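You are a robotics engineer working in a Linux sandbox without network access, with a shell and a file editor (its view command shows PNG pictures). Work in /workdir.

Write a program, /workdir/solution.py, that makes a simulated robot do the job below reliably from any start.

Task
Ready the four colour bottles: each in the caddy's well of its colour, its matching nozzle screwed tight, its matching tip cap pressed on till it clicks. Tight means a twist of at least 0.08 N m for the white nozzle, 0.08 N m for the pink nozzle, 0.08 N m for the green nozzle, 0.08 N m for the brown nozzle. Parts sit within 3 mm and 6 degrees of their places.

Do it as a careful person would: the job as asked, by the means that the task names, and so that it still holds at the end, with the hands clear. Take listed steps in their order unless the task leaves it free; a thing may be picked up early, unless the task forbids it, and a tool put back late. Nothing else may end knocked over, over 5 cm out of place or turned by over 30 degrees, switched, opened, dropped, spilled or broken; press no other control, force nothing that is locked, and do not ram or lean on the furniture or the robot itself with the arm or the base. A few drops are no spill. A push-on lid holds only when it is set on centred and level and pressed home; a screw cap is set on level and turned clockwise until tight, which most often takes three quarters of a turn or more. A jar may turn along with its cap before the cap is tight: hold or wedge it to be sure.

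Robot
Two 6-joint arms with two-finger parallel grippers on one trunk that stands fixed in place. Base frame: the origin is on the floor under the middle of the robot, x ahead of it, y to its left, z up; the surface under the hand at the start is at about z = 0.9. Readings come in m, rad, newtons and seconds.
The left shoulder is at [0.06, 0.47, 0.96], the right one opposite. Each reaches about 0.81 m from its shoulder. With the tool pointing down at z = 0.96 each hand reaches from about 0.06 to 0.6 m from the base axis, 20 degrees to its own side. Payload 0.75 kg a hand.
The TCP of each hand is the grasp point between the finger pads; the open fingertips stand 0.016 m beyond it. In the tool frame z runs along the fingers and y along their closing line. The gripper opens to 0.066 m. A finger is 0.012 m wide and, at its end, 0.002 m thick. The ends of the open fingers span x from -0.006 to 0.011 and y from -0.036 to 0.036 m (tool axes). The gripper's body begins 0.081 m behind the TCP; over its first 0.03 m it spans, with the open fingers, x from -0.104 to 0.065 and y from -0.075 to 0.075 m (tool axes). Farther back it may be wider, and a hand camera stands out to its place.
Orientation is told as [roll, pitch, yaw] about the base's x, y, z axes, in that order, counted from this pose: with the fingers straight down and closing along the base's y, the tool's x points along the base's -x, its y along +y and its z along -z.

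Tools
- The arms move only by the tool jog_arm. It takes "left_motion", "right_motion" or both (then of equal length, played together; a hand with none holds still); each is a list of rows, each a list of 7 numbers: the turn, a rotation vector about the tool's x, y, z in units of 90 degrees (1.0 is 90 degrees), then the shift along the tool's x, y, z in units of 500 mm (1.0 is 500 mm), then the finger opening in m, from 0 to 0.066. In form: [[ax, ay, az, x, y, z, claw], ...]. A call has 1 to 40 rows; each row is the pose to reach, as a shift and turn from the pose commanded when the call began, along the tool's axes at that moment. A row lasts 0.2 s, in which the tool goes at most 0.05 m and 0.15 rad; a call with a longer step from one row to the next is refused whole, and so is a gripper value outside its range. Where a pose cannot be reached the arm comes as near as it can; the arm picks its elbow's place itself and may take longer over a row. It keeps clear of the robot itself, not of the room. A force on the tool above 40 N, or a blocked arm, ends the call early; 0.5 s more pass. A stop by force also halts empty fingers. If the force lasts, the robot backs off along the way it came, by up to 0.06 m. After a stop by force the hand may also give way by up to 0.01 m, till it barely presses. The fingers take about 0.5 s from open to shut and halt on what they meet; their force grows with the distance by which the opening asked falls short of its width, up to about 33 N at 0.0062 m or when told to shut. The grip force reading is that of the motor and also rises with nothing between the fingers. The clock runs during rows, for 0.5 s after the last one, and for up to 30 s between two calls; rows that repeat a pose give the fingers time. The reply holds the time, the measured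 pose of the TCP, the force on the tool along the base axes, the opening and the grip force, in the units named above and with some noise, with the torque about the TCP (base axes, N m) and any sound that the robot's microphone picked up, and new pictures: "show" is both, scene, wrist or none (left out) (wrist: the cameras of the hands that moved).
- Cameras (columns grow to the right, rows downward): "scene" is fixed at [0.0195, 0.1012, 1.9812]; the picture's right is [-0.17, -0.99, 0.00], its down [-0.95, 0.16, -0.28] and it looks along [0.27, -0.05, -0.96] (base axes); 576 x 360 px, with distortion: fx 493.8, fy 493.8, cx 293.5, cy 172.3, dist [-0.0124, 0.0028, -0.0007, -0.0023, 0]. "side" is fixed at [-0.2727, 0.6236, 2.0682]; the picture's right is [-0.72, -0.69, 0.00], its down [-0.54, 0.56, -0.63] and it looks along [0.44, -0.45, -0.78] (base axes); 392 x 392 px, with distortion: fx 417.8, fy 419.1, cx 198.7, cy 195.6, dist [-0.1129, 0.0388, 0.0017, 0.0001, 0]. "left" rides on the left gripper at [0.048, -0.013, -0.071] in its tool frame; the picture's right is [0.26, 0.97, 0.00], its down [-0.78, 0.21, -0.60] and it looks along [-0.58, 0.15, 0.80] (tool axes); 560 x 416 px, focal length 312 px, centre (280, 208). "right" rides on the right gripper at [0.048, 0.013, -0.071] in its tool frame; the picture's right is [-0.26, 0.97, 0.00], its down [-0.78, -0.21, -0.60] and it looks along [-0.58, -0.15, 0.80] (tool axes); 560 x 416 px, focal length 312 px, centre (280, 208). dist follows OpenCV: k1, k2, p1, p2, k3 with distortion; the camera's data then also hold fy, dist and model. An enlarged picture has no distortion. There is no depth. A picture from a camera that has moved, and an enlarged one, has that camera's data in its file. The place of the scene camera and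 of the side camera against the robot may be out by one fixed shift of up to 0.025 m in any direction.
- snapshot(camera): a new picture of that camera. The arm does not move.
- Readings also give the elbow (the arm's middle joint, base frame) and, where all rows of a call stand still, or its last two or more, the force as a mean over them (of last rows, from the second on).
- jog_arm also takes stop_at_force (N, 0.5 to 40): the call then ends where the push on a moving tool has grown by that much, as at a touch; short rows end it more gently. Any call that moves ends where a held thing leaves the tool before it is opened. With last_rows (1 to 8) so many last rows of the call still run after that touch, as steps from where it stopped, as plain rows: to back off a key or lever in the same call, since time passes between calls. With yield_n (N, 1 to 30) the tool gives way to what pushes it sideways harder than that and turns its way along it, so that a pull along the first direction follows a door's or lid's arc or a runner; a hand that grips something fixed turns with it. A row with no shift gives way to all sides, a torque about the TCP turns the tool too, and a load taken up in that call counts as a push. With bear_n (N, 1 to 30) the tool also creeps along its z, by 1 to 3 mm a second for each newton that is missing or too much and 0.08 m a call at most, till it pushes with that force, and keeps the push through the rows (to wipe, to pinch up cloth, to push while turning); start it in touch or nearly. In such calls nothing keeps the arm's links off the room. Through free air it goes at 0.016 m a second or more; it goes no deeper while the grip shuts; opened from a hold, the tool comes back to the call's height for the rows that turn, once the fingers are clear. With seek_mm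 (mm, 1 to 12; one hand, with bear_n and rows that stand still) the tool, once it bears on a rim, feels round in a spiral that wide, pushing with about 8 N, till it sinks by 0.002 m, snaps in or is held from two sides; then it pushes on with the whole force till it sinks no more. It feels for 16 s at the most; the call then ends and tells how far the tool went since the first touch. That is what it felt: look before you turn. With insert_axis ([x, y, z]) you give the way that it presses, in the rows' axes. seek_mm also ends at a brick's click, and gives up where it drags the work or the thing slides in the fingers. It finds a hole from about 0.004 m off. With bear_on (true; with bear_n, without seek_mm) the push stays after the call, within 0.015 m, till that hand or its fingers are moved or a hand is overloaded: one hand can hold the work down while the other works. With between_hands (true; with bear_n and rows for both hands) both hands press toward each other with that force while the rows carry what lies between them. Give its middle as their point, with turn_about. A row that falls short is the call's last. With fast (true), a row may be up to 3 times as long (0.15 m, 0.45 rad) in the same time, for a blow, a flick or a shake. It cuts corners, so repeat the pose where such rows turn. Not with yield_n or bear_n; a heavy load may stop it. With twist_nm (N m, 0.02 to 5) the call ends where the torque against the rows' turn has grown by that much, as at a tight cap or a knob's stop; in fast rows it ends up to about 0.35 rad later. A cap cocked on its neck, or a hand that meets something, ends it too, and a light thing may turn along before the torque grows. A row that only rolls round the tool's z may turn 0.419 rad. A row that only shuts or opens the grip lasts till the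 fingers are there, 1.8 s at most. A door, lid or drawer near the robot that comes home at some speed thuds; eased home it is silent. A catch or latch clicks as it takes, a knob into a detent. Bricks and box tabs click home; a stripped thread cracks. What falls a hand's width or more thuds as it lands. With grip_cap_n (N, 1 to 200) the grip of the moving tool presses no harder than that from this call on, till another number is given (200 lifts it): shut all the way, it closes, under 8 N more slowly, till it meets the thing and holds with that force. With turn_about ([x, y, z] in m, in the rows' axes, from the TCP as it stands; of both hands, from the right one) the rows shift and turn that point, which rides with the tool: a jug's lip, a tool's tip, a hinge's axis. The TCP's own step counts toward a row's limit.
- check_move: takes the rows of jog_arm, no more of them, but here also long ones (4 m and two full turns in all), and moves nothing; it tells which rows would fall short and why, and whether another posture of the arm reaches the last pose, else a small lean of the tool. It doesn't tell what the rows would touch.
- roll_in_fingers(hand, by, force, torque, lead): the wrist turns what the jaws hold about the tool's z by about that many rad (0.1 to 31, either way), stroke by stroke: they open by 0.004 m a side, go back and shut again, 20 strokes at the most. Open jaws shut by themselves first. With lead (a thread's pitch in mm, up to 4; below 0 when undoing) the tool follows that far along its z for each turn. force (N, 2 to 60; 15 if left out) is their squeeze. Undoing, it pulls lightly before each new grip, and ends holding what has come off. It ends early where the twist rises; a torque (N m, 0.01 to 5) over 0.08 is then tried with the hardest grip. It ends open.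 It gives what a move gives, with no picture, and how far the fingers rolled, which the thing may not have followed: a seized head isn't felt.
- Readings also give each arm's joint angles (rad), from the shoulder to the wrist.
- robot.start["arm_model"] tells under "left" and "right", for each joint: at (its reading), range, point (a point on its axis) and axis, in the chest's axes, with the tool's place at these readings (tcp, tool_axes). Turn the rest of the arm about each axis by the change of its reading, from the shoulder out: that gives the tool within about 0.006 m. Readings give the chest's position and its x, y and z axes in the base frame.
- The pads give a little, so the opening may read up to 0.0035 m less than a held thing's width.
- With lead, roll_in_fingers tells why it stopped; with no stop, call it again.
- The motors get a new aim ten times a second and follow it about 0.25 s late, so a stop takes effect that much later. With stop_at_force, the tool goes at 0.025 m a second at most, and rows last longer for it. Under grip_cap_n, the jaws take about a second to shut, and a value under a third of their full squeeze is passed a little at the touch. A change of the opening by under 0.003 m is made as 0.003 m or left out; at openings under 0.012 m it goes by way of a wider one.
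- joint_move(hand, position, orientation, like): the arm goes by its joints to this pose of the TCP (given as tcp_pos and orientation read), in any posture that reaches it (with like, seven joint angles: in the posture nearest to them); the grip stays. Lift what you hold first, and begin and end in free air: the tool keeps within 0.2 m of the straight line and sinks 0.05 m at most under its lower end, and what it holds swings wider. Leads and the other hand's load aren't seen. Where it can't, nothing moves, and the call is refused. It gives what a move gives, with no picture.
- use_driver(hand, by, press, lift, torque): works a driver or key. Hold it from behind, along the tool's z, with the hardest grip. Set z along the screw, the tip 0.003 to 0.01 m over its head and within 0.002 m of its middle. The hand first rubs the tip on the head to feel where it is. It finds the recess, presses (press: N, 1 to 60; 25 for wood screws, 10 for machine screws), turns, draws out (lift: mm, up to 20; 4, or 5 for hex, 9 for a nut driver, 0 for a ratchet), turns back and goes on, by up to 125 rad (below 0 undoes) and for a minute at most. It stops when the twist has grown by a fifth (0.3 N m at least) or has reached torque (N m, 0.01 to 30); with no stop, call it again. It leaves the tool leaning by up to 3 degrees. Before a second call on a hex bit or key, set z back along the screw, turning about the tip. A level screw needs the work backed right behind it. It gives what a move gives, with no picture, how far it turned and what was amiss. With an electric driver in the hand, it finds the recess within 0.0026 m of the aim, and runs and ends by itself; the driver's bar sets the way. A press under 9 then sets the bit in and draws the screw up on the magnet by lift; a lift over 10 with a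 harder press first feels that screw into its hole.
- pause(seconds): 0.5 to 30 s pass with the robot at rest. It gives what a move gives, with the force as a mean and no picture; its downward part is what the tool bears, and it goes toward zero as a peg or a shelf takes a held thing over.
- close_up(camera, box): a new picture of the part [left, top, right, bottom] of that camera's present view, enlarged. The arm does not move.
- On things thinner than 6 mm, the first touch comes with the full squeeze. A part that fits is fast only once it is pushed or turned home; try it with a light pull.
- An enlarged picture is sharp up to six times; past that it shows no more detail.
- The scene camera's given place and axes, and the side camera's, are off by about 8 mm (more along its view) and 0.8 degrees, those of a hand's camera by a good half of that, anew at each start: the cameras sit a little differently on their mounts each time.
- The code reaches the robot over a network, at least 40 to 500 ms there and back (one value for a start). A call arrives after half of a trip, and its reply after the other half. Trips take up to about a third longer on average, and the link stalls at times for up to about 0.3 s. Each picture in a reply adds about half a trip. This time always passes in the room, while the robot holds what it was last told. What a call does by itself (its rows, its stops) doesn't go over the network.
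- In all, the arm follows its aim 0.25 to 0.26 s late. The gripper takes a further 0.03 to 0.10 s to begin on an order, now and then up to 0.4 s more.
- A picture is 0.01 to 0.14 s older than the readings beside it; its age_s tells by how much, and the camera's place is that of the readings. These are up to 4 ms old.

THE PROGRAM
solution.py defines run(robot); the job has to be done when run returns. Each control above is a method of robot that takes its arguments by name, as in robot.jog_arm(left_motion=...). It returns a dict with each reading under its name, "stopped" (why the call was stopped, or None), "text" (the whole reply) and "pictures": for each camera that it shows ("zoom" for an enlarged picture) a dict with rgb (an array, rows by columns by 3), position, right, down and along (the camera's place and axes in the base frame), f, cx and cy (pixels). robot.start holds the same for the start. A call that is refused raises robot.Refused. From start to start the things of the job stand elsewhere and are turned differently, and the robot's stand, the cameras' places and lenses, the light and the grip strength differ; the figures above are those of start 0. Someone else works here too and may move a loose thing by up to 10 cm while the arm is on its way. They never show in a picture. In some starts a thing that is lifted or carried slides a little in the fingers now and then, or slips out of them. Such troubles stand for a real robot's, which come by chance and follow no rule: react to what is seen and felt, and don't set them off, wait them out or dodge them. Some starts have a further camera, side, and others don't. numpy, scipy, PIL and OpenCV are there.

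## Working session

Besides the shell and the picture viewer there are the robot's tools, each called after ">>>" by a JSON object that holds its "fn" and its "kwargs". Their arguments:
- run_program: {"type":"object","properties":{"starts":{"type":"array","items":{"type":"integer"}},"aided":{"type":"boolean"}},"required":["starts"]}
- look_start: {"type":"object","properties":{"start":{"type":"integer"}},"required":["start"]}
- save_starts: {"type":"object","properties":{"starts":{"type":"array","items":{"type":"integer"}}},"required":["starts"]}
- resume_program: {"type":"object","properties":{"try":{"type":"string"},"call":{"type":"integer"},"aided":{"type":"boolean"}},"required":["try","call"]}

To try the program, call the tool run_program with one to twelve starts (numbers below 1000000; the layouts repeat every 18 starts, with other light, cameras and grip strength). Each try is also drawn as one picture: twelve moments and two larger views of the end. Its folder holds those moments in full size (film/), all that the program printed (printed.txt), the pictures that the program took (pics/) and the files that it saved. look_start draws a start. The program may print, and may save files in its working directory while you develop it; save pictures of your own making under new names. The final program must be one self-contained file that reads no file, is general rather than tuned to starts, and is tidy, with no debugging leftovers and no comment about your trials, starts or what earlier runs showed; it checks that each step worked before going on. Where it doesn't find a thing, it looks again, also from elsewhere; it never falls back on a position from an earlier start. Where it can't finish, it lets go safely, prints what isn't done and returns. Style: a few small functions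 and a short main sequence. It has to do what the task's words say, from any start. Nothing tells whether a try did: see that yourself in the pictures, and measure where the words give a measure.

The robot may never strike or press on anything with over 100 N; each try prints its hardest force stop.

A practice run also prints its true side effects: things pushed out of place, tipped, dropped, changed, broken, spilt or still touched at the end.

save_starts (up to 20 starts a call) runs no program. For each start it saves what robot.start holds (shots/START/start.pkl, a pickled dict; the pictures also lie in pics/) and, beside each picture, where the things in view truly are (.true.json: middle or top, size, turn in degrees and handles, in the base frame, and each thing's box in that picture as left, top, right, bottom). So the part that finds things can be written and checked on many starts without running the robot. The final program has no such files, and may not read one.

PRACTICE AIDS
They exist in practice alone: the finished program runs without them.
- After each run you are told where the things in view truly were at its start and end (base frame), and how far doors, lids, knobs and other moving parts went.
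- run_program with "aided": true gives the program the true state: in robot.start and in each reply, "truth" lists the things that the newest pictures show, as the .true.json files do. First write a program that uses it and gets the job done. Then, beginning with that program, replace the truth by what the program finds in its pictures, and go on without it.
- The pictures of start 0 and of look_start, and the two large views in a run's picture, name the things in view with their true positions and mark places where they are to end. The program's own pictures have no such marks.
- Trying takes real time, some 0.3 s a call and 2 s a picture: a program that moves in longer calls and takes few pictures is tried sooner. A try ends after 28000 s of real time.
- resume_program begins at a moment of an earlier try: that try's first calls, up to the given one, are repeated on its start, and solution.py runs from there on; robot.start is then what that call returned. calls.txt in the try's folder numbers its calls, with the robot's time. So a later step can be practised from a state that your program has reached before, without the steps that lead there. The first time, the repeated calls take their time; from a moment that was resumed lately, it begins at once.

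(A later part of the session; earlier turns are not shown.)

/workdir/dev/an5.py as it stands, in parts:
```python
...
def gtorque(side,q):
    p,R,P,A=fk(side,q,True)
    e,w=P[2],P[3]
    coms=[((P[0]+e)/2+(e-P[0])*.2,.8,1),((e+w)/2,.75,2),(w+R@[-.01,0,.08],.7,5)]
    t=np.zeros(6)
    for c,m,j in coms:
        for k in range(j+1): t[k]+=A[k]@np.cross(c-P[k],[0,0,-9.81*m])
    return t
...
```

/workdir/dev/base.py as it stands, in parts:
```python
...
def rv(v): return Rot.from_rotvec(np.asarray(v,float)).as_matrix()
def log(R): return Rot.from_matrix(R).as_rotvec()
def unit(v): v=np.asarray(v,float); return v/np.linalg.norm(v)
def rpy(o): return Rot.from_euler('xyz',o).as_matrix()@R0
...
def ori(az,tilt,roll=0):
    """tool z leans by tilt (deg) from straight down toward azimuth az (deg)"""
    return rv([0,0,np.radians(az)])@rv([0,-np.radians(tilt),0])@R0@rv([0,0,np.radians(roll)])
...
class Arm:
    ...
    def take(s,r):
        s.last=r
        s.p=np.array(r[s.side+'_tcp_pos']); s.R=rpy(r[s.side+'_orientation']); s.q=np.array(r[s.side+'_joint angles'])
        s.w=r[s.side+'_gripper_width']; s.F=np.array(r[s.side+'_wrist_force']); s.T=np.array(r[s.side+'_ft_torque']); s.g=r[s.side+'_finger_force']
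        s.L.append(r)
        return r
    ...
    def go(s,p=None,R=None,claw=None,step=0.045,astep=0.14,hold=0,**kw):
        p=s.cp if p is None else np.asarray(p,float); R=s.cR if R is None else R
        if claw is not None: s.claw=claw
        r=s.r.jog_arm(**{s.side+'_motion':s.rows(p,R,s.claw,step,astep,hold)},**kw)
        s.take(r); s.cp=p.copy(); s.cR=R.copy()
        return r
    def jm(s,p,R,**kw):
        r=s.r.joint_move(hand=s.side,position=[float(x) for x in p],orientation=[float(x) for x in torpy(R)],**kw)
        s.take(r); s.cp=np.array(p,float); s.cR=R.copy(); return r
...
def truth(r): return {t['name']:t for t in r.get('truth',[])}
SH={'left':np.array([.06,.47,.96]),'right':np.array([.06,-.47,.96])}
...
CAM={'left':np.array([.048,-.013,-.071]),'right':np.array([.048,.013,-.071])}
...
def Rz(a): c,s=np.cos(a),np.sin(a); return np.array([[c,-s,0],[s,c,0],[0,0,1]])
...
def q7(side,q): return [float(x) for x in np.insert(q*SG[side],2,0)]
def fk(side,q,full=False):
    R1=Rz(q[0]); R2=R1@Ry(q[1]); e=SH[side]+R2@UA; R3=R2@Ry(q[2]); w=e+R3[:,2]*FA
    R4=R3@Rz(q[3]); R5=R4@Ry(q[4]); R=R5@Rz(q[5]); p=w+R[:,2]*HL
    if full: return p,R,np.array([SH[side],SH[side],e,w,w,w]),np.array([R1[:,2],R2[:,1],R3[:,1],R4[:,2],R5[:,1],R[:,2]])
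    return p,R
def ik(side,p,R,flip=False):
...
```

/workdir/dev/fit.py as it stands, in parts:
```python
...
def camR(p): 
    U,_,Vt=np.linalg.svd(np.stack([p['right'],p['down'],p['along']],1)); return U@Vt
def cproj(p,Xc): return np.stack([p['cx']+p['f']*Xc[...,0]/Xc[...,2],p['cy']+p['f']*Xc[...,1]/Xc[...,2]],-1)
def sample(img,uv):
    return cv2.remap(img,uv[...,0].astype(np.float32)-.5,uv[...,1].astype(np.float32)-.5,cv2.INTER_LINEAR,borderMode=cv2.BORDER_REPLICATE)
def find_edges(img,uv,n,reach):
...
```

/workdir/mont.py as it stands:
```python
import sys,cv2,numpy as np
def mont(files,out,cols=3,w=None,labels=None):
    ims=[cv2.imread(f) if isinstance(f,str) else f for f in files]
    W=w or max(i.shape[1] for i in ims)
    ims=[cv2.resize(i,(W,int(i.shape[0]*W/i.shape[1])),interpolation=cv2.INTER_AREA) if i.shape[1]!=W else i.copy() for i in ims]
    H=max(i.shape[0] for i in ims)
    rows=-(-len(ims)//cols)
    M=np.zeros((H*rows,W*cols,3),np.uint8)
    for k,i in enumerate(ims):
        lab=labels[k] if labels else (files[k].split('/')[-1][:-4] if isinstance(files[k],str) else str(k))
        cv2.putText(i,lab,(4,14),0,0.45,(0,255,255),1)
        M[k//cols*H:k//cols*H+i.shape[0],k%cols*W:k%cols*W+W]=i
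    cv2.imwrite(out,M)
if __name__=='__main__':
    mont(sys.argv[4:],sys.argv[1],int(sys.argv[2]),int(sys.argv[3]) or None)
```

View /workdir/v/a.png

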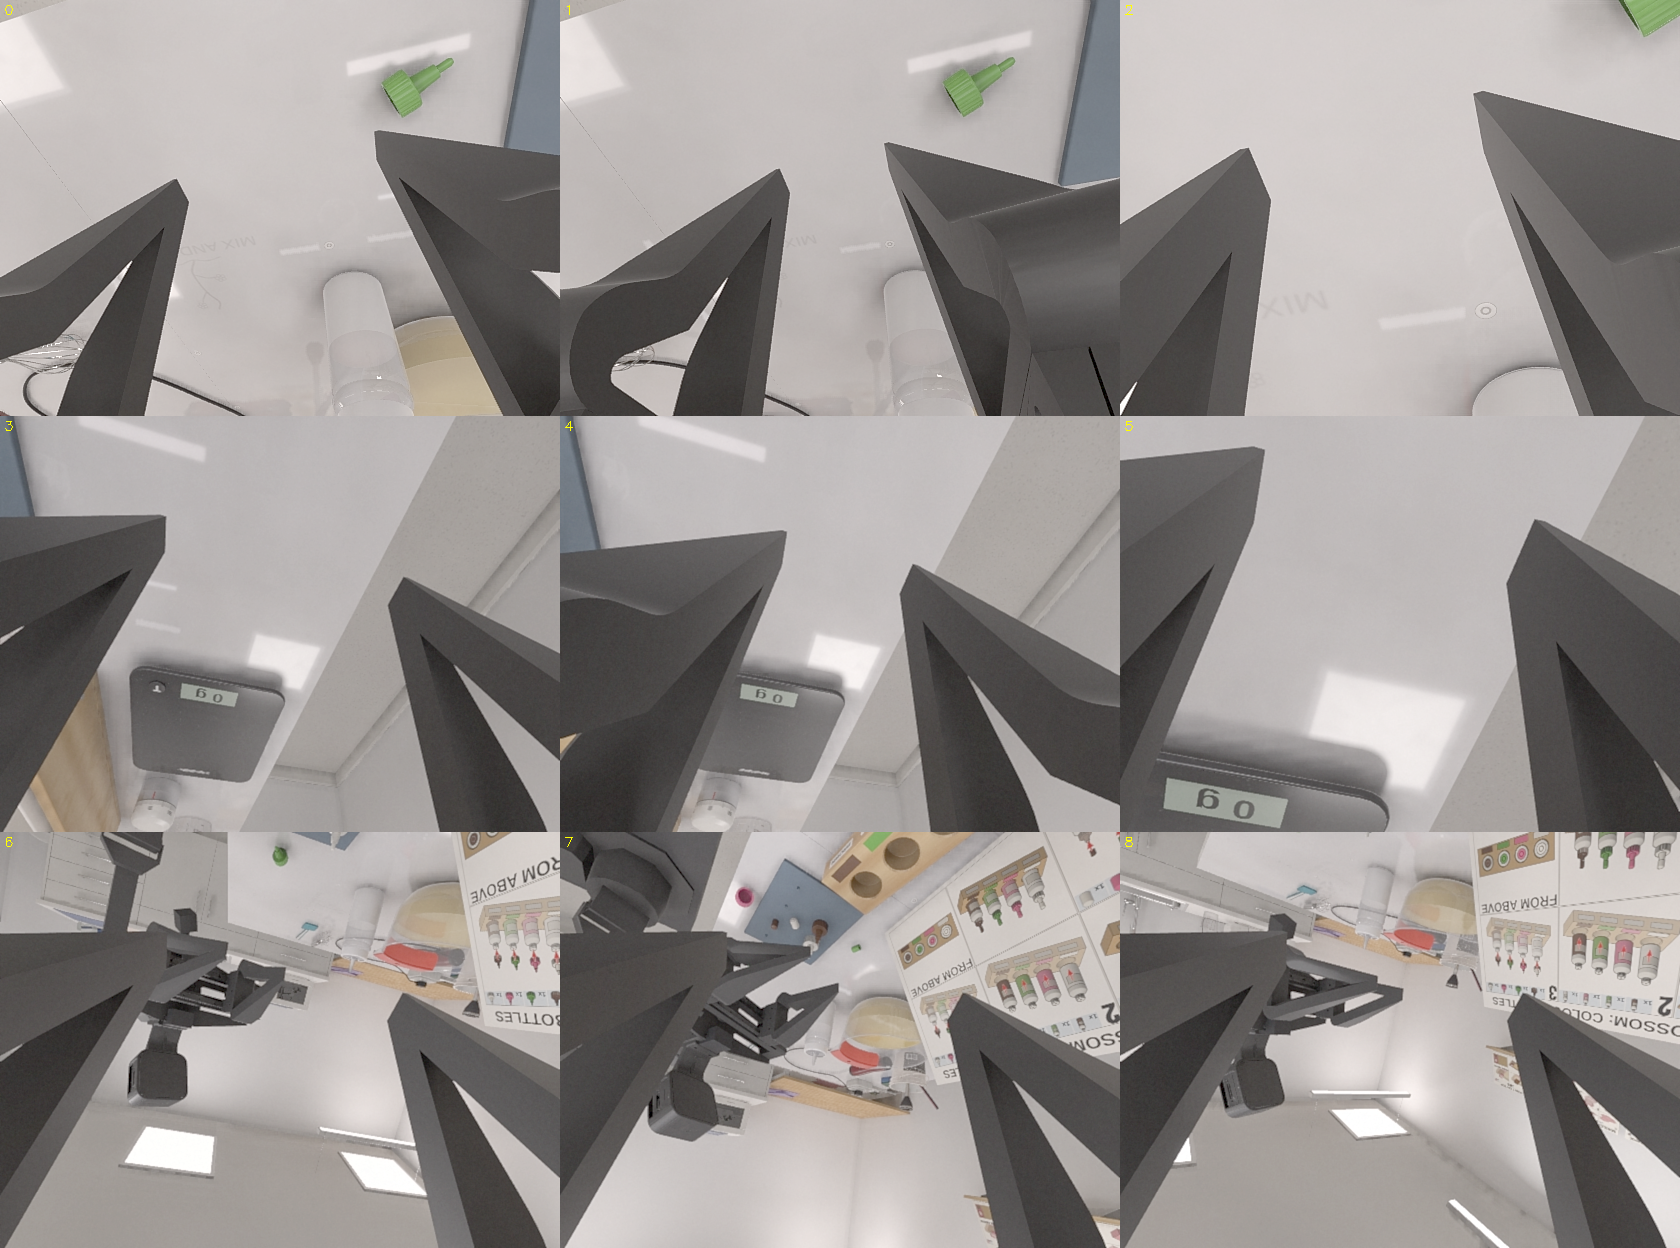

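```bash
cd /workdir; cat > dev/an6.py <<'E'
import sys; sys.path.insert(0,'/workdir/dev'); sys.path.insert(0,'/workdir')
from fit import *
from mont import mont
def nominal(side):
    s=1 if side=='right' else -1
    al=unit([-.58,-.15*s,.80]); ri=np.array([-.26*s,.97,0]); ri=unit(ri-al*(al@ri))
    return np.stack([ri,np.cross(al,ri),al],1),CAM[side]
def finger(m,w):
    P=[];T=[]
    for s in (1,-1):
        S=np.array([1,s,1]); o=np.array([0,w/2,.016])
        for a,d,ts in (([m[0],m[1],0],[m[2],m[3],-1],np.linspace(.001,.022,12)),([-m[4],m[5],0],[m[6],m[7],-1],np.linspace(.001,.04,16)),([-m[4],m[5],m[8]],[1,0,m[9]],np.linspace(.002,.010,8))):
            P+=[(o+a+np.array(d)*t)*S for t in ts]; T+=[np.array(d)*S]*len(ts)
    return np.array(P),np.array(T)
M0=np.array([.006,.002,.25,.2,.006,0,-.25,0,0,0])
def normals(p,P,T,R,t):
    uv=cproj(p,(P-t)@R); tv=cproj(p,(P+1e-4*T-t)@R)-uv
    n=np.stack([-tv[:,1],tv[:,0]],1); return uv,n/np.linalg.norm(n,axis=1)[:,None]
def meas(p,P,T,R,t,reach):
    uv,n=normals(p,P,T,R,t); off,st=find_edges(p['img'],uv,n,reach); q=uv+off[:,None]*n
    dark=np.minimum(sample(p['img'],(q+3*n)[None])[0].max(1),sample(p['img'],(q-3*n)[None])[0].max(1))
    return (st>25)&(dark<75)&(q[:,0]>3)&(q[:,1]>3)&(q[:,0]<557)&(q[:,1]<413),q,n
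def coarse(p,w,m,R,t):
    P,T=finger(m,w); uv,n=normals(p,P,T,R,t)
    g=np.arange(-.014,.0141,.0015); G=np.stack(np.meshgrid(g,g,g),-1).reshape(-1,3)
    uv=cproj(p,(P[None]-t-G[:,None])@R); im=p['img'].mean(2)
    sc=np.abs(sample(im,uv+5*n)-sample(im,uv-5*n)).clip(0,80).sum(1)-(G**2).sum(1)*1e6
    return t+G[sc.argmax()]
S=[]
V=pickle.load(open('runs/005_start0/log.pkl','rb'))
for side in ('right','left'): S.append([side,[(p,w) for s,w,p in V if s==side and w>.03]])
for k in range(1,18):
    st=pickle.load(open(f'shots/{k}/start.pkl','rb'))
    for side in ('right','left'): S.append([side,[(st['pictures'][side],st[side+'_gripper_width'])]])
for s in S:
    for p,w in s[1]: p['img']=cv2.GaussianBlur(p['rgb'].astype(np.float32),(0,0),.7)
m=M0.copy(); X=np.zeros((len(S),6))
for i,s in enumerate(S):
    R,t=nominal(s[0]); X[i,3:]=coarse(*s[1][0],m,R,t)-t
def pose(side,x): R,t=nominal(side); return rv(x[:3])@R,t+x[3:]
for reach in (20,14,10,6,4,2,2):
    O=[[meas(p,*finger(m,w),*pose(s[0],x),reach*p['f']/312) for p,w in s[1]] for s,x in zip(S,X)]
    def res(v):
        m=v[:10]; o=[]; FM={}
        for s,x,ob in zip(S,v[10:].reshape(-1,6),O):
            R,t=pose(s[0],x)
            for (p,w),(ok,q,n) in zip(s[1],ob):
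                if w not in FM: FM[w]=finger(m,w)[0]
                o.append(((cproj(p,(FM[w][ok]-t)@R)-q[ok])*n[ok]).sum(1))
            o.append(np.r_[x[:3]/.008,x[3:]/.005]*.15)
        o.append([(m[0]-m[4])*1e4,m[8]*1e4])
        return np.concatenate(o)
    r=least_squares(res,np.r_[m,X.ravel()],loss='cauchy',f_scale=max(reach/4,.4),x_scale=.01,max_nfev=12); m=r.x[:10]; X=r.x[10:].reshape(-1,6)
    print(reach,np.median(abs(r.fun)).round(3),m.round(5))
print('mean',np.degrees(X[:,:3].mean(0)),X[:,3:].mean(0)*1e3,'sd',np.degrees(X[:,:3].std(0)),X[:,3:].std(0)*1e3)
for i in (0,1,2,3,6,7): print(S[i][0],np.degrees(X[i,:3]).round(2),(X[i,3:]*1e3).round(1))
print([sum(o[0][0]) for o in O])
out=[]
for i,j in ((0,0),(0,5),(1,0),(4,0),(7,0),(10,0)):
    p,w=S[i][1][j]; R,t=pose(S[i][0],X[i]); im=p['rgb'][:,:,::-1].copy()
    for x in cproj(p,(finger(m,w)[0]-t)@R): cv2.circle(im,tuple(x.astype(int)),1,(0,0,255),-1)
    out.append(im)
mont(out,'v/a.png',3)
E
time python3 dev/an6.py
```

```text
20 0.235 [ 0.0105  0.0032  0.2736  0.2193  0.0014  0.0005 -0.2665  0.0552  0.0038  0.0001]
14 0.147 [ 0.0048  0.0034  0.2599  0.2791  0.0048  0.0002 -0.319   0.0822  0.     -0.0025]
10 0.111 [ 0.0049  0.0024  0.2205  0.3989  0.0049  0.     -0.3481  0.0965  0.      0.0005]
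6 0.105 [ 0.0049  0.0024  0.2119  0.4211  0.0049  0.     -0.3497  0.0974  0.     -0.0048]
4 0.1 [ 0.0049  0.0023  0.2095  0.4265  0.0049  0.     -0.3502  0.0975  0.     -0.0059]
2 0.098 [ 0.0049  0.0023  0.2093  0.4273  0.0049  0.     -0.3492  0.097   0.     -0.0058]
2 0.095 [ 0.0049  0.0023  0.2103  0.4236  0.0049  0.     -0.3494  0.097   0.     -0.0065]
mean [-0.0304 -0.0286  0.089 ] [-3.1463 -0.117   0.5611] sd [0.3659 0.338  0.6529] [4.3703 2.3491 5.0754]
right [ 0.38  0.86 -0.01] [ 0.7  2.3 -4.3]
left [ 0.02 -0.35 -0.03] [-10.3   1.5   7.7]
right [ 0.17 -0.1  -0.42] [-4.9 -1.7 -0.7]
left [-0.86  0.1  -0.06] [ 6.2 -4.2 -3.2]
right [-0.16 -0.13 -0.28] [ 4.6  2.  -6.7]
left [-0.09 -0.45 -0.44] [-5.7  4.9  5.2]
[np.int64(72), np.int64(72), np.int64(63), np.int64(52), np.int64(64), np.int64(44), np.int64(66), np.int64(68), np.int64(62), np.int64(65), np.int64(70), np.int64(70), np.int64(63), np.int64(65), np.int64(71), np.int64(63), np.int64(57), np.int64(68), np.int64(57), np.int64(66), np.int64(63), np.int64(72), np.int64(68), np.int64(58), np.int64(70), np.int64(53), np.int64(71), np.int64(49), np.int64(68), np.int64(70), np.int64(72), np.int64(56), np.int64(72), np.int64(72), np.int64(64), np.int64(62)]
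real	1m38.360s
user	1m50.322s
sys	0m0.680s
```

View /workdir/v/a.png

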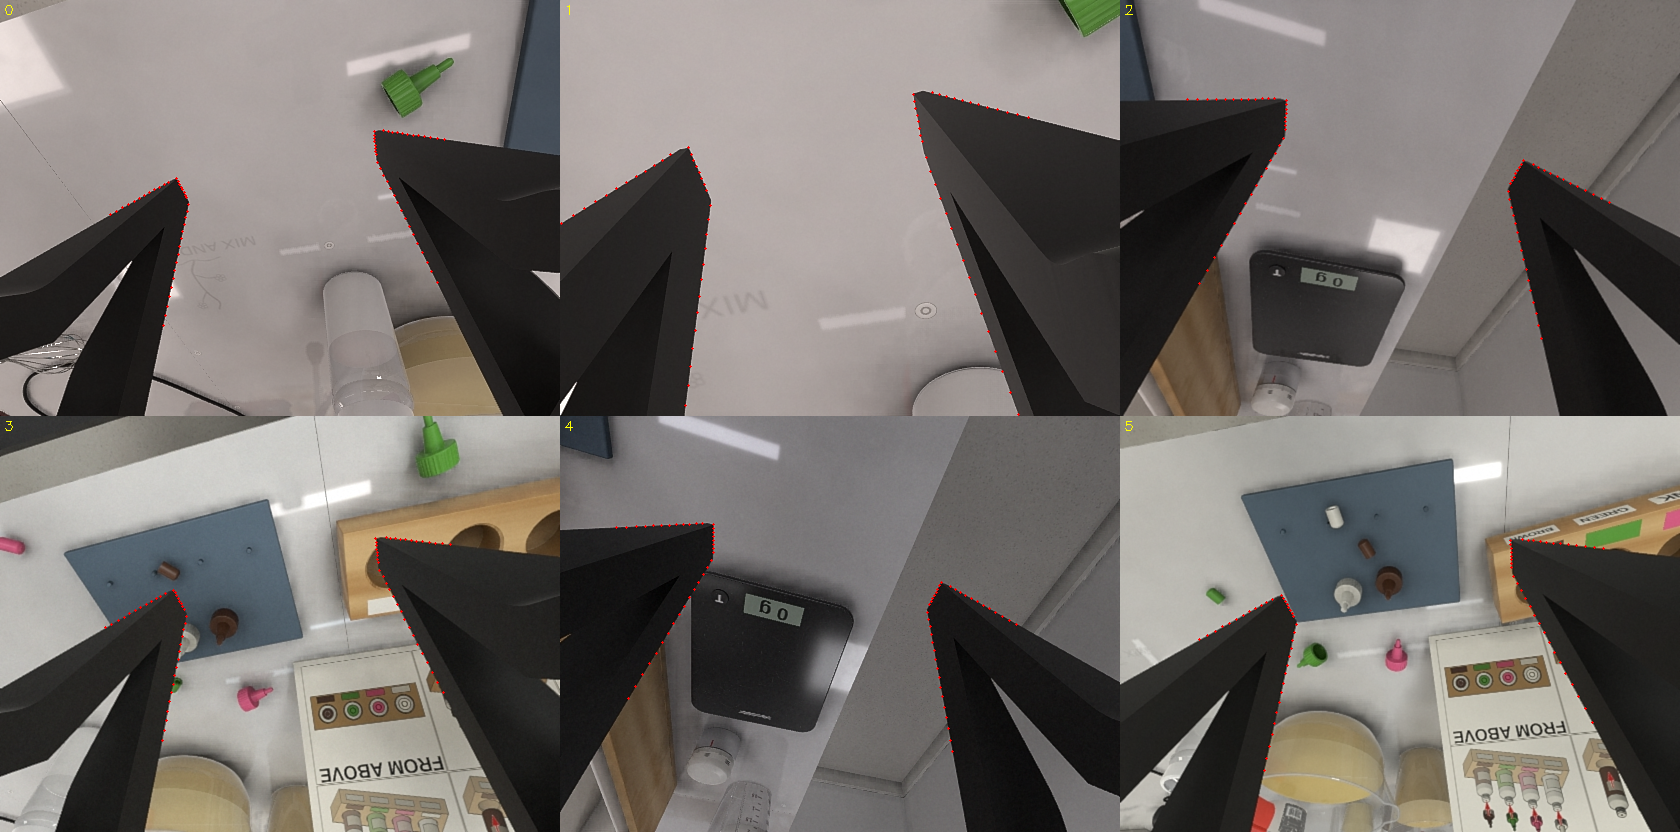

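```bash
cd /workdir; cat > dev/an7.py <<'E'
import sys; sys.path.insert(0,'/workdir/dev'); sys.path.insert(0,'/workdir')
from fit import *
from an5 import gtorque
def nominal(side):
    s=1 if side=='right' else -1
    al=unit([-.58,-.15*s,.80]); ri=np.array([-.26*s,.97,0]); ri=unit(ri-al*(al@ri))
    return np.stack([ri,np.cross(al,ri),al],1),CAM[side]
P=np.array([[x,y,0] for x in (-.13,-.06,0,.06,.13) for y in (-.04,.04)])
for run in ('004_start0','004_start1','004_start3'):
  st,V=pickle.load(open(f'runs/{run}/log.pkl','rb'))
  T=truth(st)['colour caddy']; c=np.array([*T['centre'][:2],.942]); Rw=rv([0,0,np.radians(T['yaw'])]); PW=P@Rw.T+c
  for side in ('right','left'):
    D=[d for d in pickle.load(open(f'runs/{run}/poses.pkl','rb')) if d['side']==side]
    Rn,tn=nominal(side)
    for d in D:
        d['Xc']=(PW-d['pt'])@d['Ct']; d['uv']=d['Xc'][:,:2]/d['Xc'][:,2:]; d['vis']=(abs(d['uv'])<[.9,.67]).all(1)
        flip=d['q'][4]<0
        d['qt']=ik(side,d['p'],d['R'],flip)
        Rc=d['C']@Rn.T; d['qc']=ik(side,d['pc']-Rc@tn,Rc,flip)
        d['g']=gtorque(side,d['q'])
    D=[d for d in D if d['qt'] is not None and d['qc'] is not None]
    for src,extra in (('q',0),('qt',0),('qc',0),('qt',1),('qt',2),('qt',3)):
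        def res(x,DD=D,mm=False):
            o=[]
            for d in DD:
                q=d[src]+x[:6]
                if extra>=2: q=q+np.r_[0,x[18:22],0]*d['g']
                p,R=fk(side,q)
                if extra>=3: p=p+R[:,2]*0+unit(fk(side,q,True)[2][3]-fk(side,q,True)[2][2])*x[22]+unit(fk(side,q,True)[2][2]-SH[side])*x[23]
                if extra>=1: B=rv([x[15],x[16],0]); p=B@(p-SH[side])+SH[side]+[0,0,x[17]]; R=B@R
                C=R@rv(x[6:9])@Rn; pc=p+R@(tn+x[9:12])
                Xc=(P@(Rz(x[14])@Rw).T+c+[x[12],x[13],0]-pc)@C
                e=((Xc[:,:2]/Xc[:,2:]-d['uv'])*(Xc[:,2:]*1e3 if mm else 312))[d['vis']]
                o.append(e.ravel())
            return np.concatenate(o) if mm else np.concatenate(o+[x[:6]/.05*.1,x[6:9]/.008*.1,x[9:12]/.005*.1,x[12:14]/.001*.1,x[14:15]/.008*.1,x[15:]/.005*.1])
        r=least_squares(res,np.zeros(24),loss='soft_l1',f_scale=.5,x_scale=.01); x=r.x
        e=res(x,D,True)
        print(run[4:],side[0],src.ljust(2),extra,'mm rms %.2f'%np.sqrt(np.mean(e**2)),end=' ')
        if src=='qt': print('off',np.degrees(x[:6]).round(2),'cam',(x[9:12]*1e3).round(1),'cad',(x[12:14]*1e3).round(1),'B',(x[15:]*1e3).round(1)[:[0,3,7,9][extra]],end='')
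        print()
E
time python3 dev/an7.py
```

```text
start0 r q  0 mm rms 0.41 
start0 r qt 0 mm rms 0.20 off [ 0.89  0.06 -0.17 -2.   -0.64 -0.59] cam [ 3.7  2.2 -4.2] cad [0.5 0.3] B []
start0 r qc 0 mm rms 0.17 
start0 r qt 1 mm rms 0.20 off [ 0.89 -0.18 -0.16 -2.   -0.63 -0.59] cam [ 3.6  2.2 -4.2] cad [0.4 0.2] B [-2.8  0.4 -0.8]
start0 r qt 2 mm rms 0.19 off [ 0.89 -0.14 -0.58 -1.99 -0.62 -0.59] cam [ 3.6  2.2 -3.9] cad [0.5 0.4] B [-2.1 -0.2 -0.5  0.1  2.1  1.5 -0.8]
start0 r qt 3 mm rms 0.19 off [ 0.89  0.12 -0.86 -1.99 -0.6  -0.59] cam [ 3.5  2.2 -3.5] cad [0.9 0.9] B [-1.8 -0.5 -0.3 -0.2  2.9  1.8 -1.6 -0.4  0.7]
start0 l q  0 mm rms 0.45 
start0 l qt 0 mm rms 0.23 off [-0.49 -0.17  0.41 -0.23 -2.83 -0.24] cam [-7.5  1.7  7.7] cad [ 2.5 -3.5] B []
start0 l qc 0 mm rms 0.23 
start0 l qt 1 mm rms 0.20 off [-0.5  -0.06  0.47 -0.26 -2.9  -0.39] cam [-7.5  1.7  7.9] cad [ 2.5 -3.6] B [ 0.9 -7.  -0.4]
start0 l qt 2 mm rms 0.19 off [-0.5  -0.04  0.9  -0.26 -2.98 -0.39] cam [-7.7  1.7  8.5] cad [ 2.4 -3.4] B [-1.5 -8.8  0.1  0.1 -1.6  4.4  5.9]
start0 l qt 3 mm rms 0.19 off [-0.49 -0.18  1.13 -0.26 -2.98 -0.4 ] cam [-7.6  1.7  8.2] cad [ 2.2 -3. ] B [-2.1 -9.4 -0.1  0.3 -2.3  4.3  6.7  0.4 -0.5]
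start1 r q  0 mm rms 0.40 
start1 r qt 0 mm rms 0.23 off [ 0.   -0.05 -0.1  -0.19  0.35 -1.56] cam [-2.  -1.6 -0.8] cad [-0.4 -0.4] B []
start1 r qc 0 mm rms 0.15 
start1 r qt 1 mm rms 0.21 off [ 0.   -0.35 -0.12 -0.2   0.4  -1.61] cam [-2.1 -1.6 -0.9] cad [-0.5 -0.6] B [-2.1  2.5 -1.3]
start1 r qt 2 mm rms 0.21 off [ 0.   -0.19 -0.42 -0.2   0.41 -1.61] cam [-2.1 -1.6 -0.5] cad [-0.3 -0.3] B [-1.   1.6 -0.9 -0.1  1.3  1.4  0.1]
start1 r qt 3 mm rms 0.21 off [ 0.   -0.56  0.08 -0.19  0.39 -1.6 ] cam [-2.1 -1.7 -0.6] cad [-0.4 -0.5] B [-0.9  1.5 -1.   0.4 -0.2  1.7  2.1  1.1 -0.4]
start1 l q  0 mm rms 0.86 
start1 l qt 0 mm rms 0.76 off [-0.7  -0.21 -0.11  0.62 -1.5  -1.8 ] cam [ 9.1 -4.2 -2.4] cad [ 2.5 -3.4] B []
start1 l qc 0 mm rms 0.76 
start1 l qt 1 mm rms 0.73 off [-0.68 -0.66 -0.21  0.63 -1.39 -1.71] cam [ 9.  -4.1 -2.7] cad [ 2.4 -3.1] B [ 3.2  9.7 -0.5]
start1 l qt 2 mm rms 0.73 off [-0.68 -0.46 -0.26  0.63 -1.36 -1.7 ] cam [ 9.  -4.1 -2.6] cad [ 2.5 -3.3] B [ 1.8  8.7 -0.4 -0.2 -0.   0.7 -0.4]
start1 l qt 3 mm rms 0.73 off [-0.68 -0.4  -0.36  0.63 -1.36 -1.69] cam [ 9.  -4.1 -2.5] cad [ 2.4 -3.2] B [ 2.   8.9 -0.3 -0.3  0.3  0.9 -0.6 -0.3  0. ]
start3 r q  0 mm rms 5.80 
start3 r qt 0 mm rms 5.79 off [ 1.83  0.29 -0.3  -4.91  0.12 -5.8 ] cam [ 7.6  2.  -6.6] cad [-1.8 -2. ] B []
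start3 r qc 0 mm rms 5.82 
start3 r qt 1 mm rms 5.75 off [ 1.82 -0.49 -0.23 -4.89  0.12 -5.77] cam [ 7.5  2.1 -6.6] cad [-2.  -2.3] B [-10.4   3.9  -0.8]
start3 r qt 2 mm rms 5.75 off [ 1.82 -0.4  -0.2  -4.9   0.17 -5.76] cam [ 7.5  2.2 -7.1] cad [-2.  -2.4] B [-10.4   4.3  -1.2  -0.3  -0.4  -1.6  -3.6]
start3 r qt 3 mm rms 5.75 off [ 1.82 -0.36 -0.25 -4.9   0.17 -5.77] cam [ 7.6  2.2 -7.3] cad [-2.3 -2.6] B [-10.    4.1  -1.2  -0.3  -0.2  -1.2  -3.2  -0.3  -0.3]
start3 l q  0 mm rms 0.46 
start3 l qt 0 mm rms 0.21 off [ 0.88 -0.25  0.36 -2.34 -0.29 -0.42] cam [-2.8  5.4  4.8] cad [ 0.9 -1.3] B []
start3 l qc 0 mm rms 0.18 
start3 l qt 1 mm rms 0.20 off [ 0.87 -0.07  0.36 -2.36 -0.31 -0.51] cam [-2.7  5.4  4.8] cad [ 0.9 -1.5] B [-1.  -6.1 -0.7]
start3 l qt 2 mm rms 0.19 off [ 0.87 -0.03  0.18 -2.36 -0.29 -0.51] cam [-2.7  5.4  4.8] cad [ 0.9 -1.5] B [-1.6 -6.6 -0.7  0.   0.9  0.1 -1.5]
start3 l qt 3 mm rms 0.19 off [ 0.87 -0.21  0.56 -2.35 -0.29 -0.51] cam [-2.8  5.4  4.9] cad [ 1.1 -1.7] B [-2.4 -7.1 -0.9  0.3 -0.4  0.  -0.4  1.  -0.1]
real	1m16.569s
user	1m59.427s
sys	0m0.716s
```

```bash
cd /workdir; cat > solution.py <<'E'
import sys; sys.path.insert(0,'/workdir/dev')
from base import *
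def run(robot):
    L=[]; A=Arm(robot,'right',L); B=Arm(robot,'left',L)
    D=[]; rng=np.random.default_rng(0)
    B.jm([0.25,0.5,1.2],ori(0,0))
    def rec(X,tag): D.append((X.side,tag,X.last['t'],ik(X.side,X.cp,X.cR),ik(X.side,X.p,X.R),X.F,X.T))
    for X,sg in ((A,1),(B,-1)):
        X.jm([0.3,-0.1*sg,1.12],ori(50*sg,45)); q=ik(X.side,X.cp,X.cR); rec(X,'jm')
        for s in (1,-1):
            for k in range(10):
                q=q+s*0.003; X.go(*fk(X.side,q)); rec(X,'step')
        for k in range(4):
            X.take(robot.pause(seconds=[1,2,5,15][k])); rec(X,'pause')
        n=0
        while n<40:
            p=np.array([rng.uniform(.2,.42),sg*rng.uniform(-.5,.1),rng.uniform(1.1,1.2)]); R=ori(sg*rng.uniform(0,80),rng.uniform(0,80),rng.uniform(-150,150))
            q=ik(X.side,p,R)
            if q is None or q[2]<.45 or q[4]<.3 or min((p+R@[x,y,-.081])[2] for x in (-.104,.065) for y in (-.075,.075))<1.07: continue
            try: X.jm(p,R,like=q7(X.side,q))
            except robot.Refused: continue
            n+=1; rec(X,'jm')
            for s in (1,-1):
                try: X.go(*fk(X.side,q+s*.025)); rec(X,'up' if s>0 else 'down')
                except robot.Refused: pass
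        X.jm([0.25,-0.5*sg,1.2],ori(0,0))
    pickle.dump(D,open('log.pkl','wb'))
E
```

```text
(no output)
```

>>> {"fn": "run_program", "kwargs": {"starts": [1,6], "aided": true}}

```text
start 1: the program ran to its end; ended at 420 s after 293 calls; force stops 0; side effects: none; picture: runs/006_start1/film.png
truly, at the start (base frame, m): colour caddy middle [0.39, 0.0, 0.921], turned -90.0 degrees; white squeeze bottle middle [0.398, 0.238, 0.967], turned -103.0 degrees; pink squeeze bottle middle [0.308, 0.243, 0.967], turned -95.0 degrees; green squeeze bottle middle [0.309, 0.309, 0.967], turned -20.0 degrees; brown squeeze bottle middle [0.389, 0.331, 0.967], turned -71.0 degrees; white nozzle middle [0.398, -0.322, 0.93], turned -82.0 degrees; pink nozzle middle [0.382, -0.192, 0.923], turned -56.0 degrees; green nozzle middle [0.284, 0.09, 0.915], turned 98.0 degrees; brown nozzle middle [0.384, -0.273, 0.93], turned -82.0 degrees; white tip cap middle [0.348, -0.278, 0.914], turned -75.0 degrees; pink tip cap middle [0.316, -0.021, 0.906], turned -9.0 degrees; green tip cap middle [0.293, -0.151, 0.906], turned 123.0 degrees; brown tip cap middle [0.288, -0.322, 0.915], turned 49.0 degrees; nozzle board middle [0.355, -0.302, 0.907], turned -82.0 degrees; bottle board middle [0.355, 0.286, 0.904], turned -93.0 degrees; colour bottle leaflet middle [0.578, -0.007, 1.033], turned -86.0 degrees
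truly, at the end (base frame, m): colour caddy middle [0.39, 0.0, 0.921], turned -90.0 degrees; white squeeze bottle middle [0.398, 0.238, 0.967], turned -103.0 degrees; pink squeeze bottle middle [0.308, 0.243, 0.967], turned -95.0 degrees; green squeeze bottle middle [0.309, 0.309, 0.967], turned -20.0 degrees; brown squeeze bottle middle [0.389, 0.331, 0.967], turned -71.0 degrees; white nozzle middle [0.398, -0.322, 0.93], turned -82.0 degrees; pink nozzle middle [0.382, -0.192, 0.923], turned -56.0 degrees; green nozzle middle [0.284, 0.09, 0.915], turned 98.0 degrees; brown nozzle middle [0.384, -0.273, 0.93], turned -82.0 degrees; white tip cap middle [0.348, -0.278, 0.914], turned -75.0 degrees; pink tip cap middle [0.316, -0.021, 0.906], turned -9.0 degrees; green tip cap middle [0.293, -0.151, 0.906], turned 123.0 degrees; brown tip cap middle [0.288, -0.322, 0.915], turned 49.0 degrees; nozzle cap middle [0.554, -0.532, 1.061], turned -70.0 degrees; nozzle board middle [0.355, -0.302, 0.907], turned -82.0 degrees; bottle board middle [0.355, 0.286, 0.904], turned -93.0 degrees
truly, parts that move: digital scale tare button slides from 0 (shut) to 2 (open) mm: -0 at the start, -0 to -0 on the way, -0 at the end

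start 6: the program ran to its end; ended at 466 s after 293 calls; force stops 0; side effects: none; picture: runs/006_start6/film.png
truly, at the start (base frame, m): colour caddy middle [0.47, -0.023, 0.921], turned -92.0 degrees; white squeeze bottle middle [0.5, 0.19, 0.967], turned -100.0 degrees; pink squeeze bottle middle [0.41, 0.19, 0.967], turned -92.0 degrees; green squeeze bottle middle [0.41, 0.28, 0.967], turned -84.0 degrees; brown squeeze bottle middle [0.5, 0.28, 0.967], turned -76.0 degrees; white nozzle middle [0.495, -0.36, 0.93], turned -90.0 degrees; pink nozzle middle [0.388, -0.246, 0.923], turned -17.0 degrees; green nozzle middle [0.53, -0.232, 0.923], turned 56.0 degrees; brown nozzle middle [0.487, -0.31, 0.93], turned -90.0 degrees; white tip cap middle [0.451, -0.327, 0.914], turned 115.0 degrees; pink tip cap middle [0.371, -0.154, 0.906], turned 105.0 degrees; green tip cap middle [0.347, -0.352, 0.906], turned -34.0 degrees; brown tip cap middle [0.429, -0.366, 0.914], turned 102.0 degrees; nozzle board middle [0.455, -0.335, 0.907], turned -90.0 degrees; bottle board middle [0.455, 0.235, 0.904], turned -90.0 degrees; colour bottle leaflet middle [0.68, -0.025, 1.033], turned -86.0 degrees
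truly, at the end (base frame, m): colour caddy middle [0.47, -0.023, 0.921], turned -92.0 degrees; white squeeze bottle middle [0.5, 0.19, 0.967], turned -100.0 degrees; pink squeeze bottle middle [0.41, 0.19, 0.967], turned -92.0 degrees; green squeeze bottle middle [0.41, 0.28, 0.967], turned -84.0 degrees; brown squeeze bottle middle [0.5, 0.28, 0.967], turned -76.0 degrees; white nozzle middle [0.495, -0.36, 0.93], turned -90.0 degrees; pink nozzle middle [0.388, -0.246, 0.923], turned -17.0 degrees; green nozzle middle [0.53, -0.232, 0.923], turned 56.0 degrees; brown nozzle middle [0.487, -0.31, 0.93], turned -90.0 degrees; white tip cap middle [0.451, -0.327, 0.914], turned 115.0 degrees; pink tip cap middle [0.371, -0.154, 0.906], turned 105.0 degrees; green tip cap middle [0.347, -0.352, 0.906], turned -34.0 degrees; brown tip cap middle [0.429, -0.366, 0.914], turned 102.0 degrees; nozzle board middle [0.455, -0.335, 0.907], turned -90.0 degrees; nozzle cap middle [0.654, -0.582, 1.061], turned -70.0 degrees; bottle board middle [0.455, 0.235, 0.904], turned -90.0 degrees
truly, parts that move: digital scale tare button slides from 0 (shut) to 2 (open) mm: -0 at the start, -0 to -0 on the way, -0 at the end
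```

```bash
cd /workdir; cat > dev/an8.py <<'E'
import sys,glob; sys.path.insert(0,'/workdir/dev')
from base import *
from an5 import gtorque
for f in sorted(glob.glob('runs/006_*/log.pkl')):
    D=pickle.load(open(f,'rb'))
    if 'start1' in f:
        for d in D[:25]: print(d[1],d[2],((d[4]-D[0][4])*1e3).round(1),'err',((d[4]-d[3])*1e3).round(1))
    for side in ('right','left'):
        E=[d for d in D if d[0]==side and d[1] in('up','down') and d[3] is not None and d[4] is not None]
        e=np.array([d[4]-d[3] for d in E]); s=np.array([1 if d[1]=='up' else -1 for d in E]); g=np.array([gtorque(side,d[4]) for d in E])
        print(f,side)
        for j in range(6):
            X=np.stack([s*0+1,g[:,j],s,s*abs(g[:,j])],1); x=np.linalg.lstsq(X,e[:,j],rcond=1e-3)[0]
            print('  j',j,'const,sag,fric,loadfric',(x*1e3).round(2),'res',((e[:,j]-X@x).std()*1e3).round(2),'g',abs(g[:,j]).mean().round(2))
E
python3 dev/an8.py
```

```text
jm 4.0 [0. 0. 0. 0. 0. 0.] err [-1.2 21.3  0.1 -5.9  9.8 18.7]
step 4.8 [  0.3  -2.3   6.    8.5  -5.5 -17. ] err [-3.9 16.   3.1 -0.3  1.4 -1.2]
step 5.6 [  0.2  -1.8   8.1  11.3  -4.4 -15.7] err [-7.  13.5  2.1 -0.6 -0.6 -3. ]
step 6.3 [  3.1  -1.9  11.1  13.5   1.5 -11.1] err [-7.1 10.4  2.1 -1.3  2.3 -1.4]
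step 7.1 [  6.1  -1.6  13.1  18.4   4.4 -11.2] err [-7.1  7.8  1.1  0.6  2.2 -4.5]
step 7.8 [11.7 -1.5 17.  16.7  6.7 -2.3] err [-4.5  4.8  2.1 -4.1  1.5  1.4]
step 8.6 [ 10.7   1.8  17.6  31.5  14.4 -10.4] err [-8.5  5.1 -0.4  7.7  6.2 -9.6]
step 9.4 [19.   3.5 23.7 22.5 15.2  4.7] err [-3.2  3.9  2.8 -4.3  4.   2.4]
step 10.1 [19.5  7.5 26.4 37.1 13.5  2.2] err [-5.7  4.8  2.5  7.2 -0.7 -3.1]
step 10.9 [24.  11.4 26.3 35.1 21.4  7. ] err [-4.2  5.8 -0.6  2.2  4.2 -1.2]
step 11.6 [30.3 16.2 28.3 28.5 28.3 16. ] err [-0.9  7.5 -1.7 -7.3  8.2  4.8]
step 12.4 [29.3 15.5 28.9 37.  26.7  4.8] err [ 1.1  9.9  2.   4.1  9.5 -3.5]
step 13.2 [29.8 16.  28.  32.3 17.9  5. ] err [ 4.6 13.3  4.   2.4  3.7 -0.3]
step 13.9 [25.7 15.4 29.6 34.6 12.3 -1.4] err [ 3.5 15.7  8.7  7.7  1.2 -3.6]
step 14.7 [25.2 15.3 29.1 25.6 12.9 -1. ] err [ 6.  18.6 11.2  1.8  4.7 -0.3]
step 15.4 [25.3 15.  30.2 18.  11.6  2.1] err [ 9.1 21.3 15.3 -2.9  6.4  5.8]
step 16.2 [17.1 13.4 28.6 21.4  9.  -8.5] err [ 3.9 22.7 16.7  3.5  6.8 -1.7]
step 17.0 [ 14.3  10.6  27.7  19.9   7.9 -12.4] err [ 4.1 22.9 18.8  5.   8.8 -2.7]
step 17.7 [  8.    8.   25.3  21.5   0.4 -19.7] err [ 0.8 23.3 19.3  9.7  4.2 -7. ]
step 18.5 [  5.3   6.2  20.5  18.    0.4 -20.8] err [ 1.1 24.5 17.6  9.2  7.2 -5.1]
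step 19.2 [  1.7   1.3  17.7  18.3  -3.2 -27.5] err [ 0.5 22.7 17.8 12.4  6.6 -8.8]
pause 20.8 [  1.9   1.   16.2  18.   -2.3 -27.4] err [ 0.7 22.4 16.2 12.1  7.5 -8.7]
pause 23.4 [  2.6   1.1  13.3  14.   -0.8 -22.9] err [ 1.4 22.5 13.3  8.1  9.  -4.2]
pause 28.9 [  1.5   0.2  10.6  15.9  -0.6 -25.5] err [ 0.3 21.5 10.6 10.   9.3 -6.7]
pause 44.5 [ -0.2  -2.8   8.1  15.9  -2.3 -27.4] err [-1.4 18.5  8.2 10.1  7.5 -8.7]
runs/006_start1/log.pkl right
  j 0 const,sag,fric,loadfric [ 0.51  0.   -4.05  0.  ] res 4.1 g 0.0
  j 1 const,sag,fric,loadfric [ 2.34  2.37 -4.1  -1.22] res 4.01 g 3.96
  j 2 const,sag,fric,loadfric [-7.84  5.92  7.62 -4.92] res 7.54 g 3.32
  j 3 const,sag,fric,loadfric [-1.55 16.18 -1.6  -6.67] res 3.83 g 0.2
  j 4 const,sag,fric,loadfric [-1.27 14.57 -3.09  0.37] res 4.93 g 0.2
  j 5 const,sag,fric,loadfric [ 1.71  9.65 -6.39 22.36] res 4.75 g 0.03
runs/006_start1/log.pkl left
  j 0 const,sag,fric,loadfric [ 0.46  0.   -3.46  0.  ] res 3.9 g 0.0
  j 1 const,sag,fric,loadfric [ 2.73  2.2  -3.42 -1.3 ] res 2.86 g 3.6
  j 2 const,sag,fric,loadfric [ 9.03  0.82 -1.74 -2.38] res 5.39 g 3.3
  j 3 const,sag,fric,loadfric [-0.82 16.49 -4.37  6.61] res 4.7 g 0.16
  j 4 const,sag,fric,loadfric [ 0.61  7.66 -2.42 -3.69] res 4.59 g 0.22
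  j 5 const,sag,fric,loadfric [  0.37 -33.09  -3.48 -56.18] res 5.21 g 0.03
runs/006_start6/log.pkl right
  j 0 const,sag,fric,loadfric [ 0.05  0.   -5.02  0.  ] res 3.05 g 0.0
  j 1 const,sag,fric,loadfric [ 3.53  2.34 -5.38 -0.81] res 3.5 g 3.96
  j 2 const,sag,fric,loadfric [26.04 -4.58 13.6  -6.21] res 6.89 g 3.32
  j 3 const,sag,fric,loadfric [-0.2  17.68 -3.17 -0.82] res 4.1 g 0.2
  j 4 const,sag,fric,loadfric [ 0.68  7.85 -3.47  2.64] res 4.5 g 0.2
  j 5 const,sag,fric,loadfric [  0.15  11.94  -4.81 -39.48] res 4.63 g 0.03
runs/006_start6/log.pkl left
  j 0 const,sag,fric,loadfric [-0.36  0.   -3.89  0.  ] res 3.8 g 0.0
  j 1 const,sag,fric,loadfric [ 2.8   2.37 -4.55 -1.19] res 3.23 g 3.6
  j 2 const,sag,fric,loadfric [14.2  -1.02  5.05 -3.87] res 5.29 g 3.3
  j 3 const,sag,fric,loadfric [ 0.1  12.9  -2.65 -4.29] res 3.88 g 0.16
  j 4 const,sag,fric,loadfric [-0.19 14.13 -3.04 -0.61] res 3.85 g 0.22
  j 5 const,sag,fric,loadfric [ 0.37 30.44 -6.27 43.28] res 5.02 g 0.03
```

```bash
cd /workdir; cat > dev/an9.py <<'E'
import sys; sys.path.insert(0,'/workdir/dev')
from fit import *
for run in ('004_start0','004_start3'):
  st,V=pickle.load(open(f'runs/{run}/log.pkl','rb'))
  for side in ('right','left'):
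    W=[r for s,r in V if s==side]
    R=np.array([rpy(r[side+'_orientation']) for r in W]); p=np.array([r[side+'_tcp_pos'] for r in W]); C=np.array([camR(r['pictures'][side]) for r in W]); pc=np.array([r['pictures'][side]['position'] for r in W])
    M=Rot.from_matrix(R.transpose(0,2,1)@C).mean().as_matrix()
    e=np.array([log(c@M.T@r.T) for r,c in zip(R,C)])
    Rc=C@M.T
    A=np.concatenate([Rc,np.tile(np.eye(3),(len(W),1,1))],2).reshape(-1,6); x=np.linalg.lstsq(A,(pc-p).ravel(),rcond=None)[0]
    print(run,side,'M',M.T.round(4).tolist(),'rot mean/sd mrad',(e.mean(0)*1e3).round(2),(e.std(0)*1e3).round(2),'m,s',(x*1e3).round(2),'res',((pc-p).ravel()-A@x).std()*1e3)
E
python3 dev/an9.py
```

```text
004_start0 right M [[-0.2561, 0.9667, 0.0003], [-0.776, -0.2054, -0.5964], [-0.5765, -0.1529, 0.8027]] rot mean/sd mrad [ 1.11 -0.02  0.34] [0.69 0.67 0.64] m,s [ 48.03  12.76 -70.96  -0.6   -0.43   0.04] res 0.15099096097127584
004_start0 left M [[0.2561, 0.9667, -0.0001], [-0.7756, 0.2054, -0.5968], [-0.5769, 0.1529, 0.8024]] rot mean/sd mrad [1.45 0.09 0.37] [0.64 0.66 0.7 ] m,s [ 48.03 -12.73 -70.82  -0.21  -0.09   0.2 ] res 0.1619939717707078
004_start3 right M [[-0.2564, 0.9666, -0.0], [-0.7756, -0.2058, -0.5968], [-0.5768, -0.153, 0.8024]] rot mean/sd mrad [0.11 0.78 0.2 ] [0.6  0.58 0.66] m,s [ 48.04  12.75 -70.75  -1.25   0.7    0.21] res 0.1615246531015186
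004_start3 left M [[0.2562, 0.9666, 0.0], [-0.7757, 0.2056, -0.5966], [-0.5767, 0.1528, 0.8025]] rot mean/sd mrad [ 0.3   0.79 -0.25] [0.65 0.53 0.68] m,s [ 48.1  -12.78 -71.09  -0.46   0.18   0.06] res 0.15660974674341557
```

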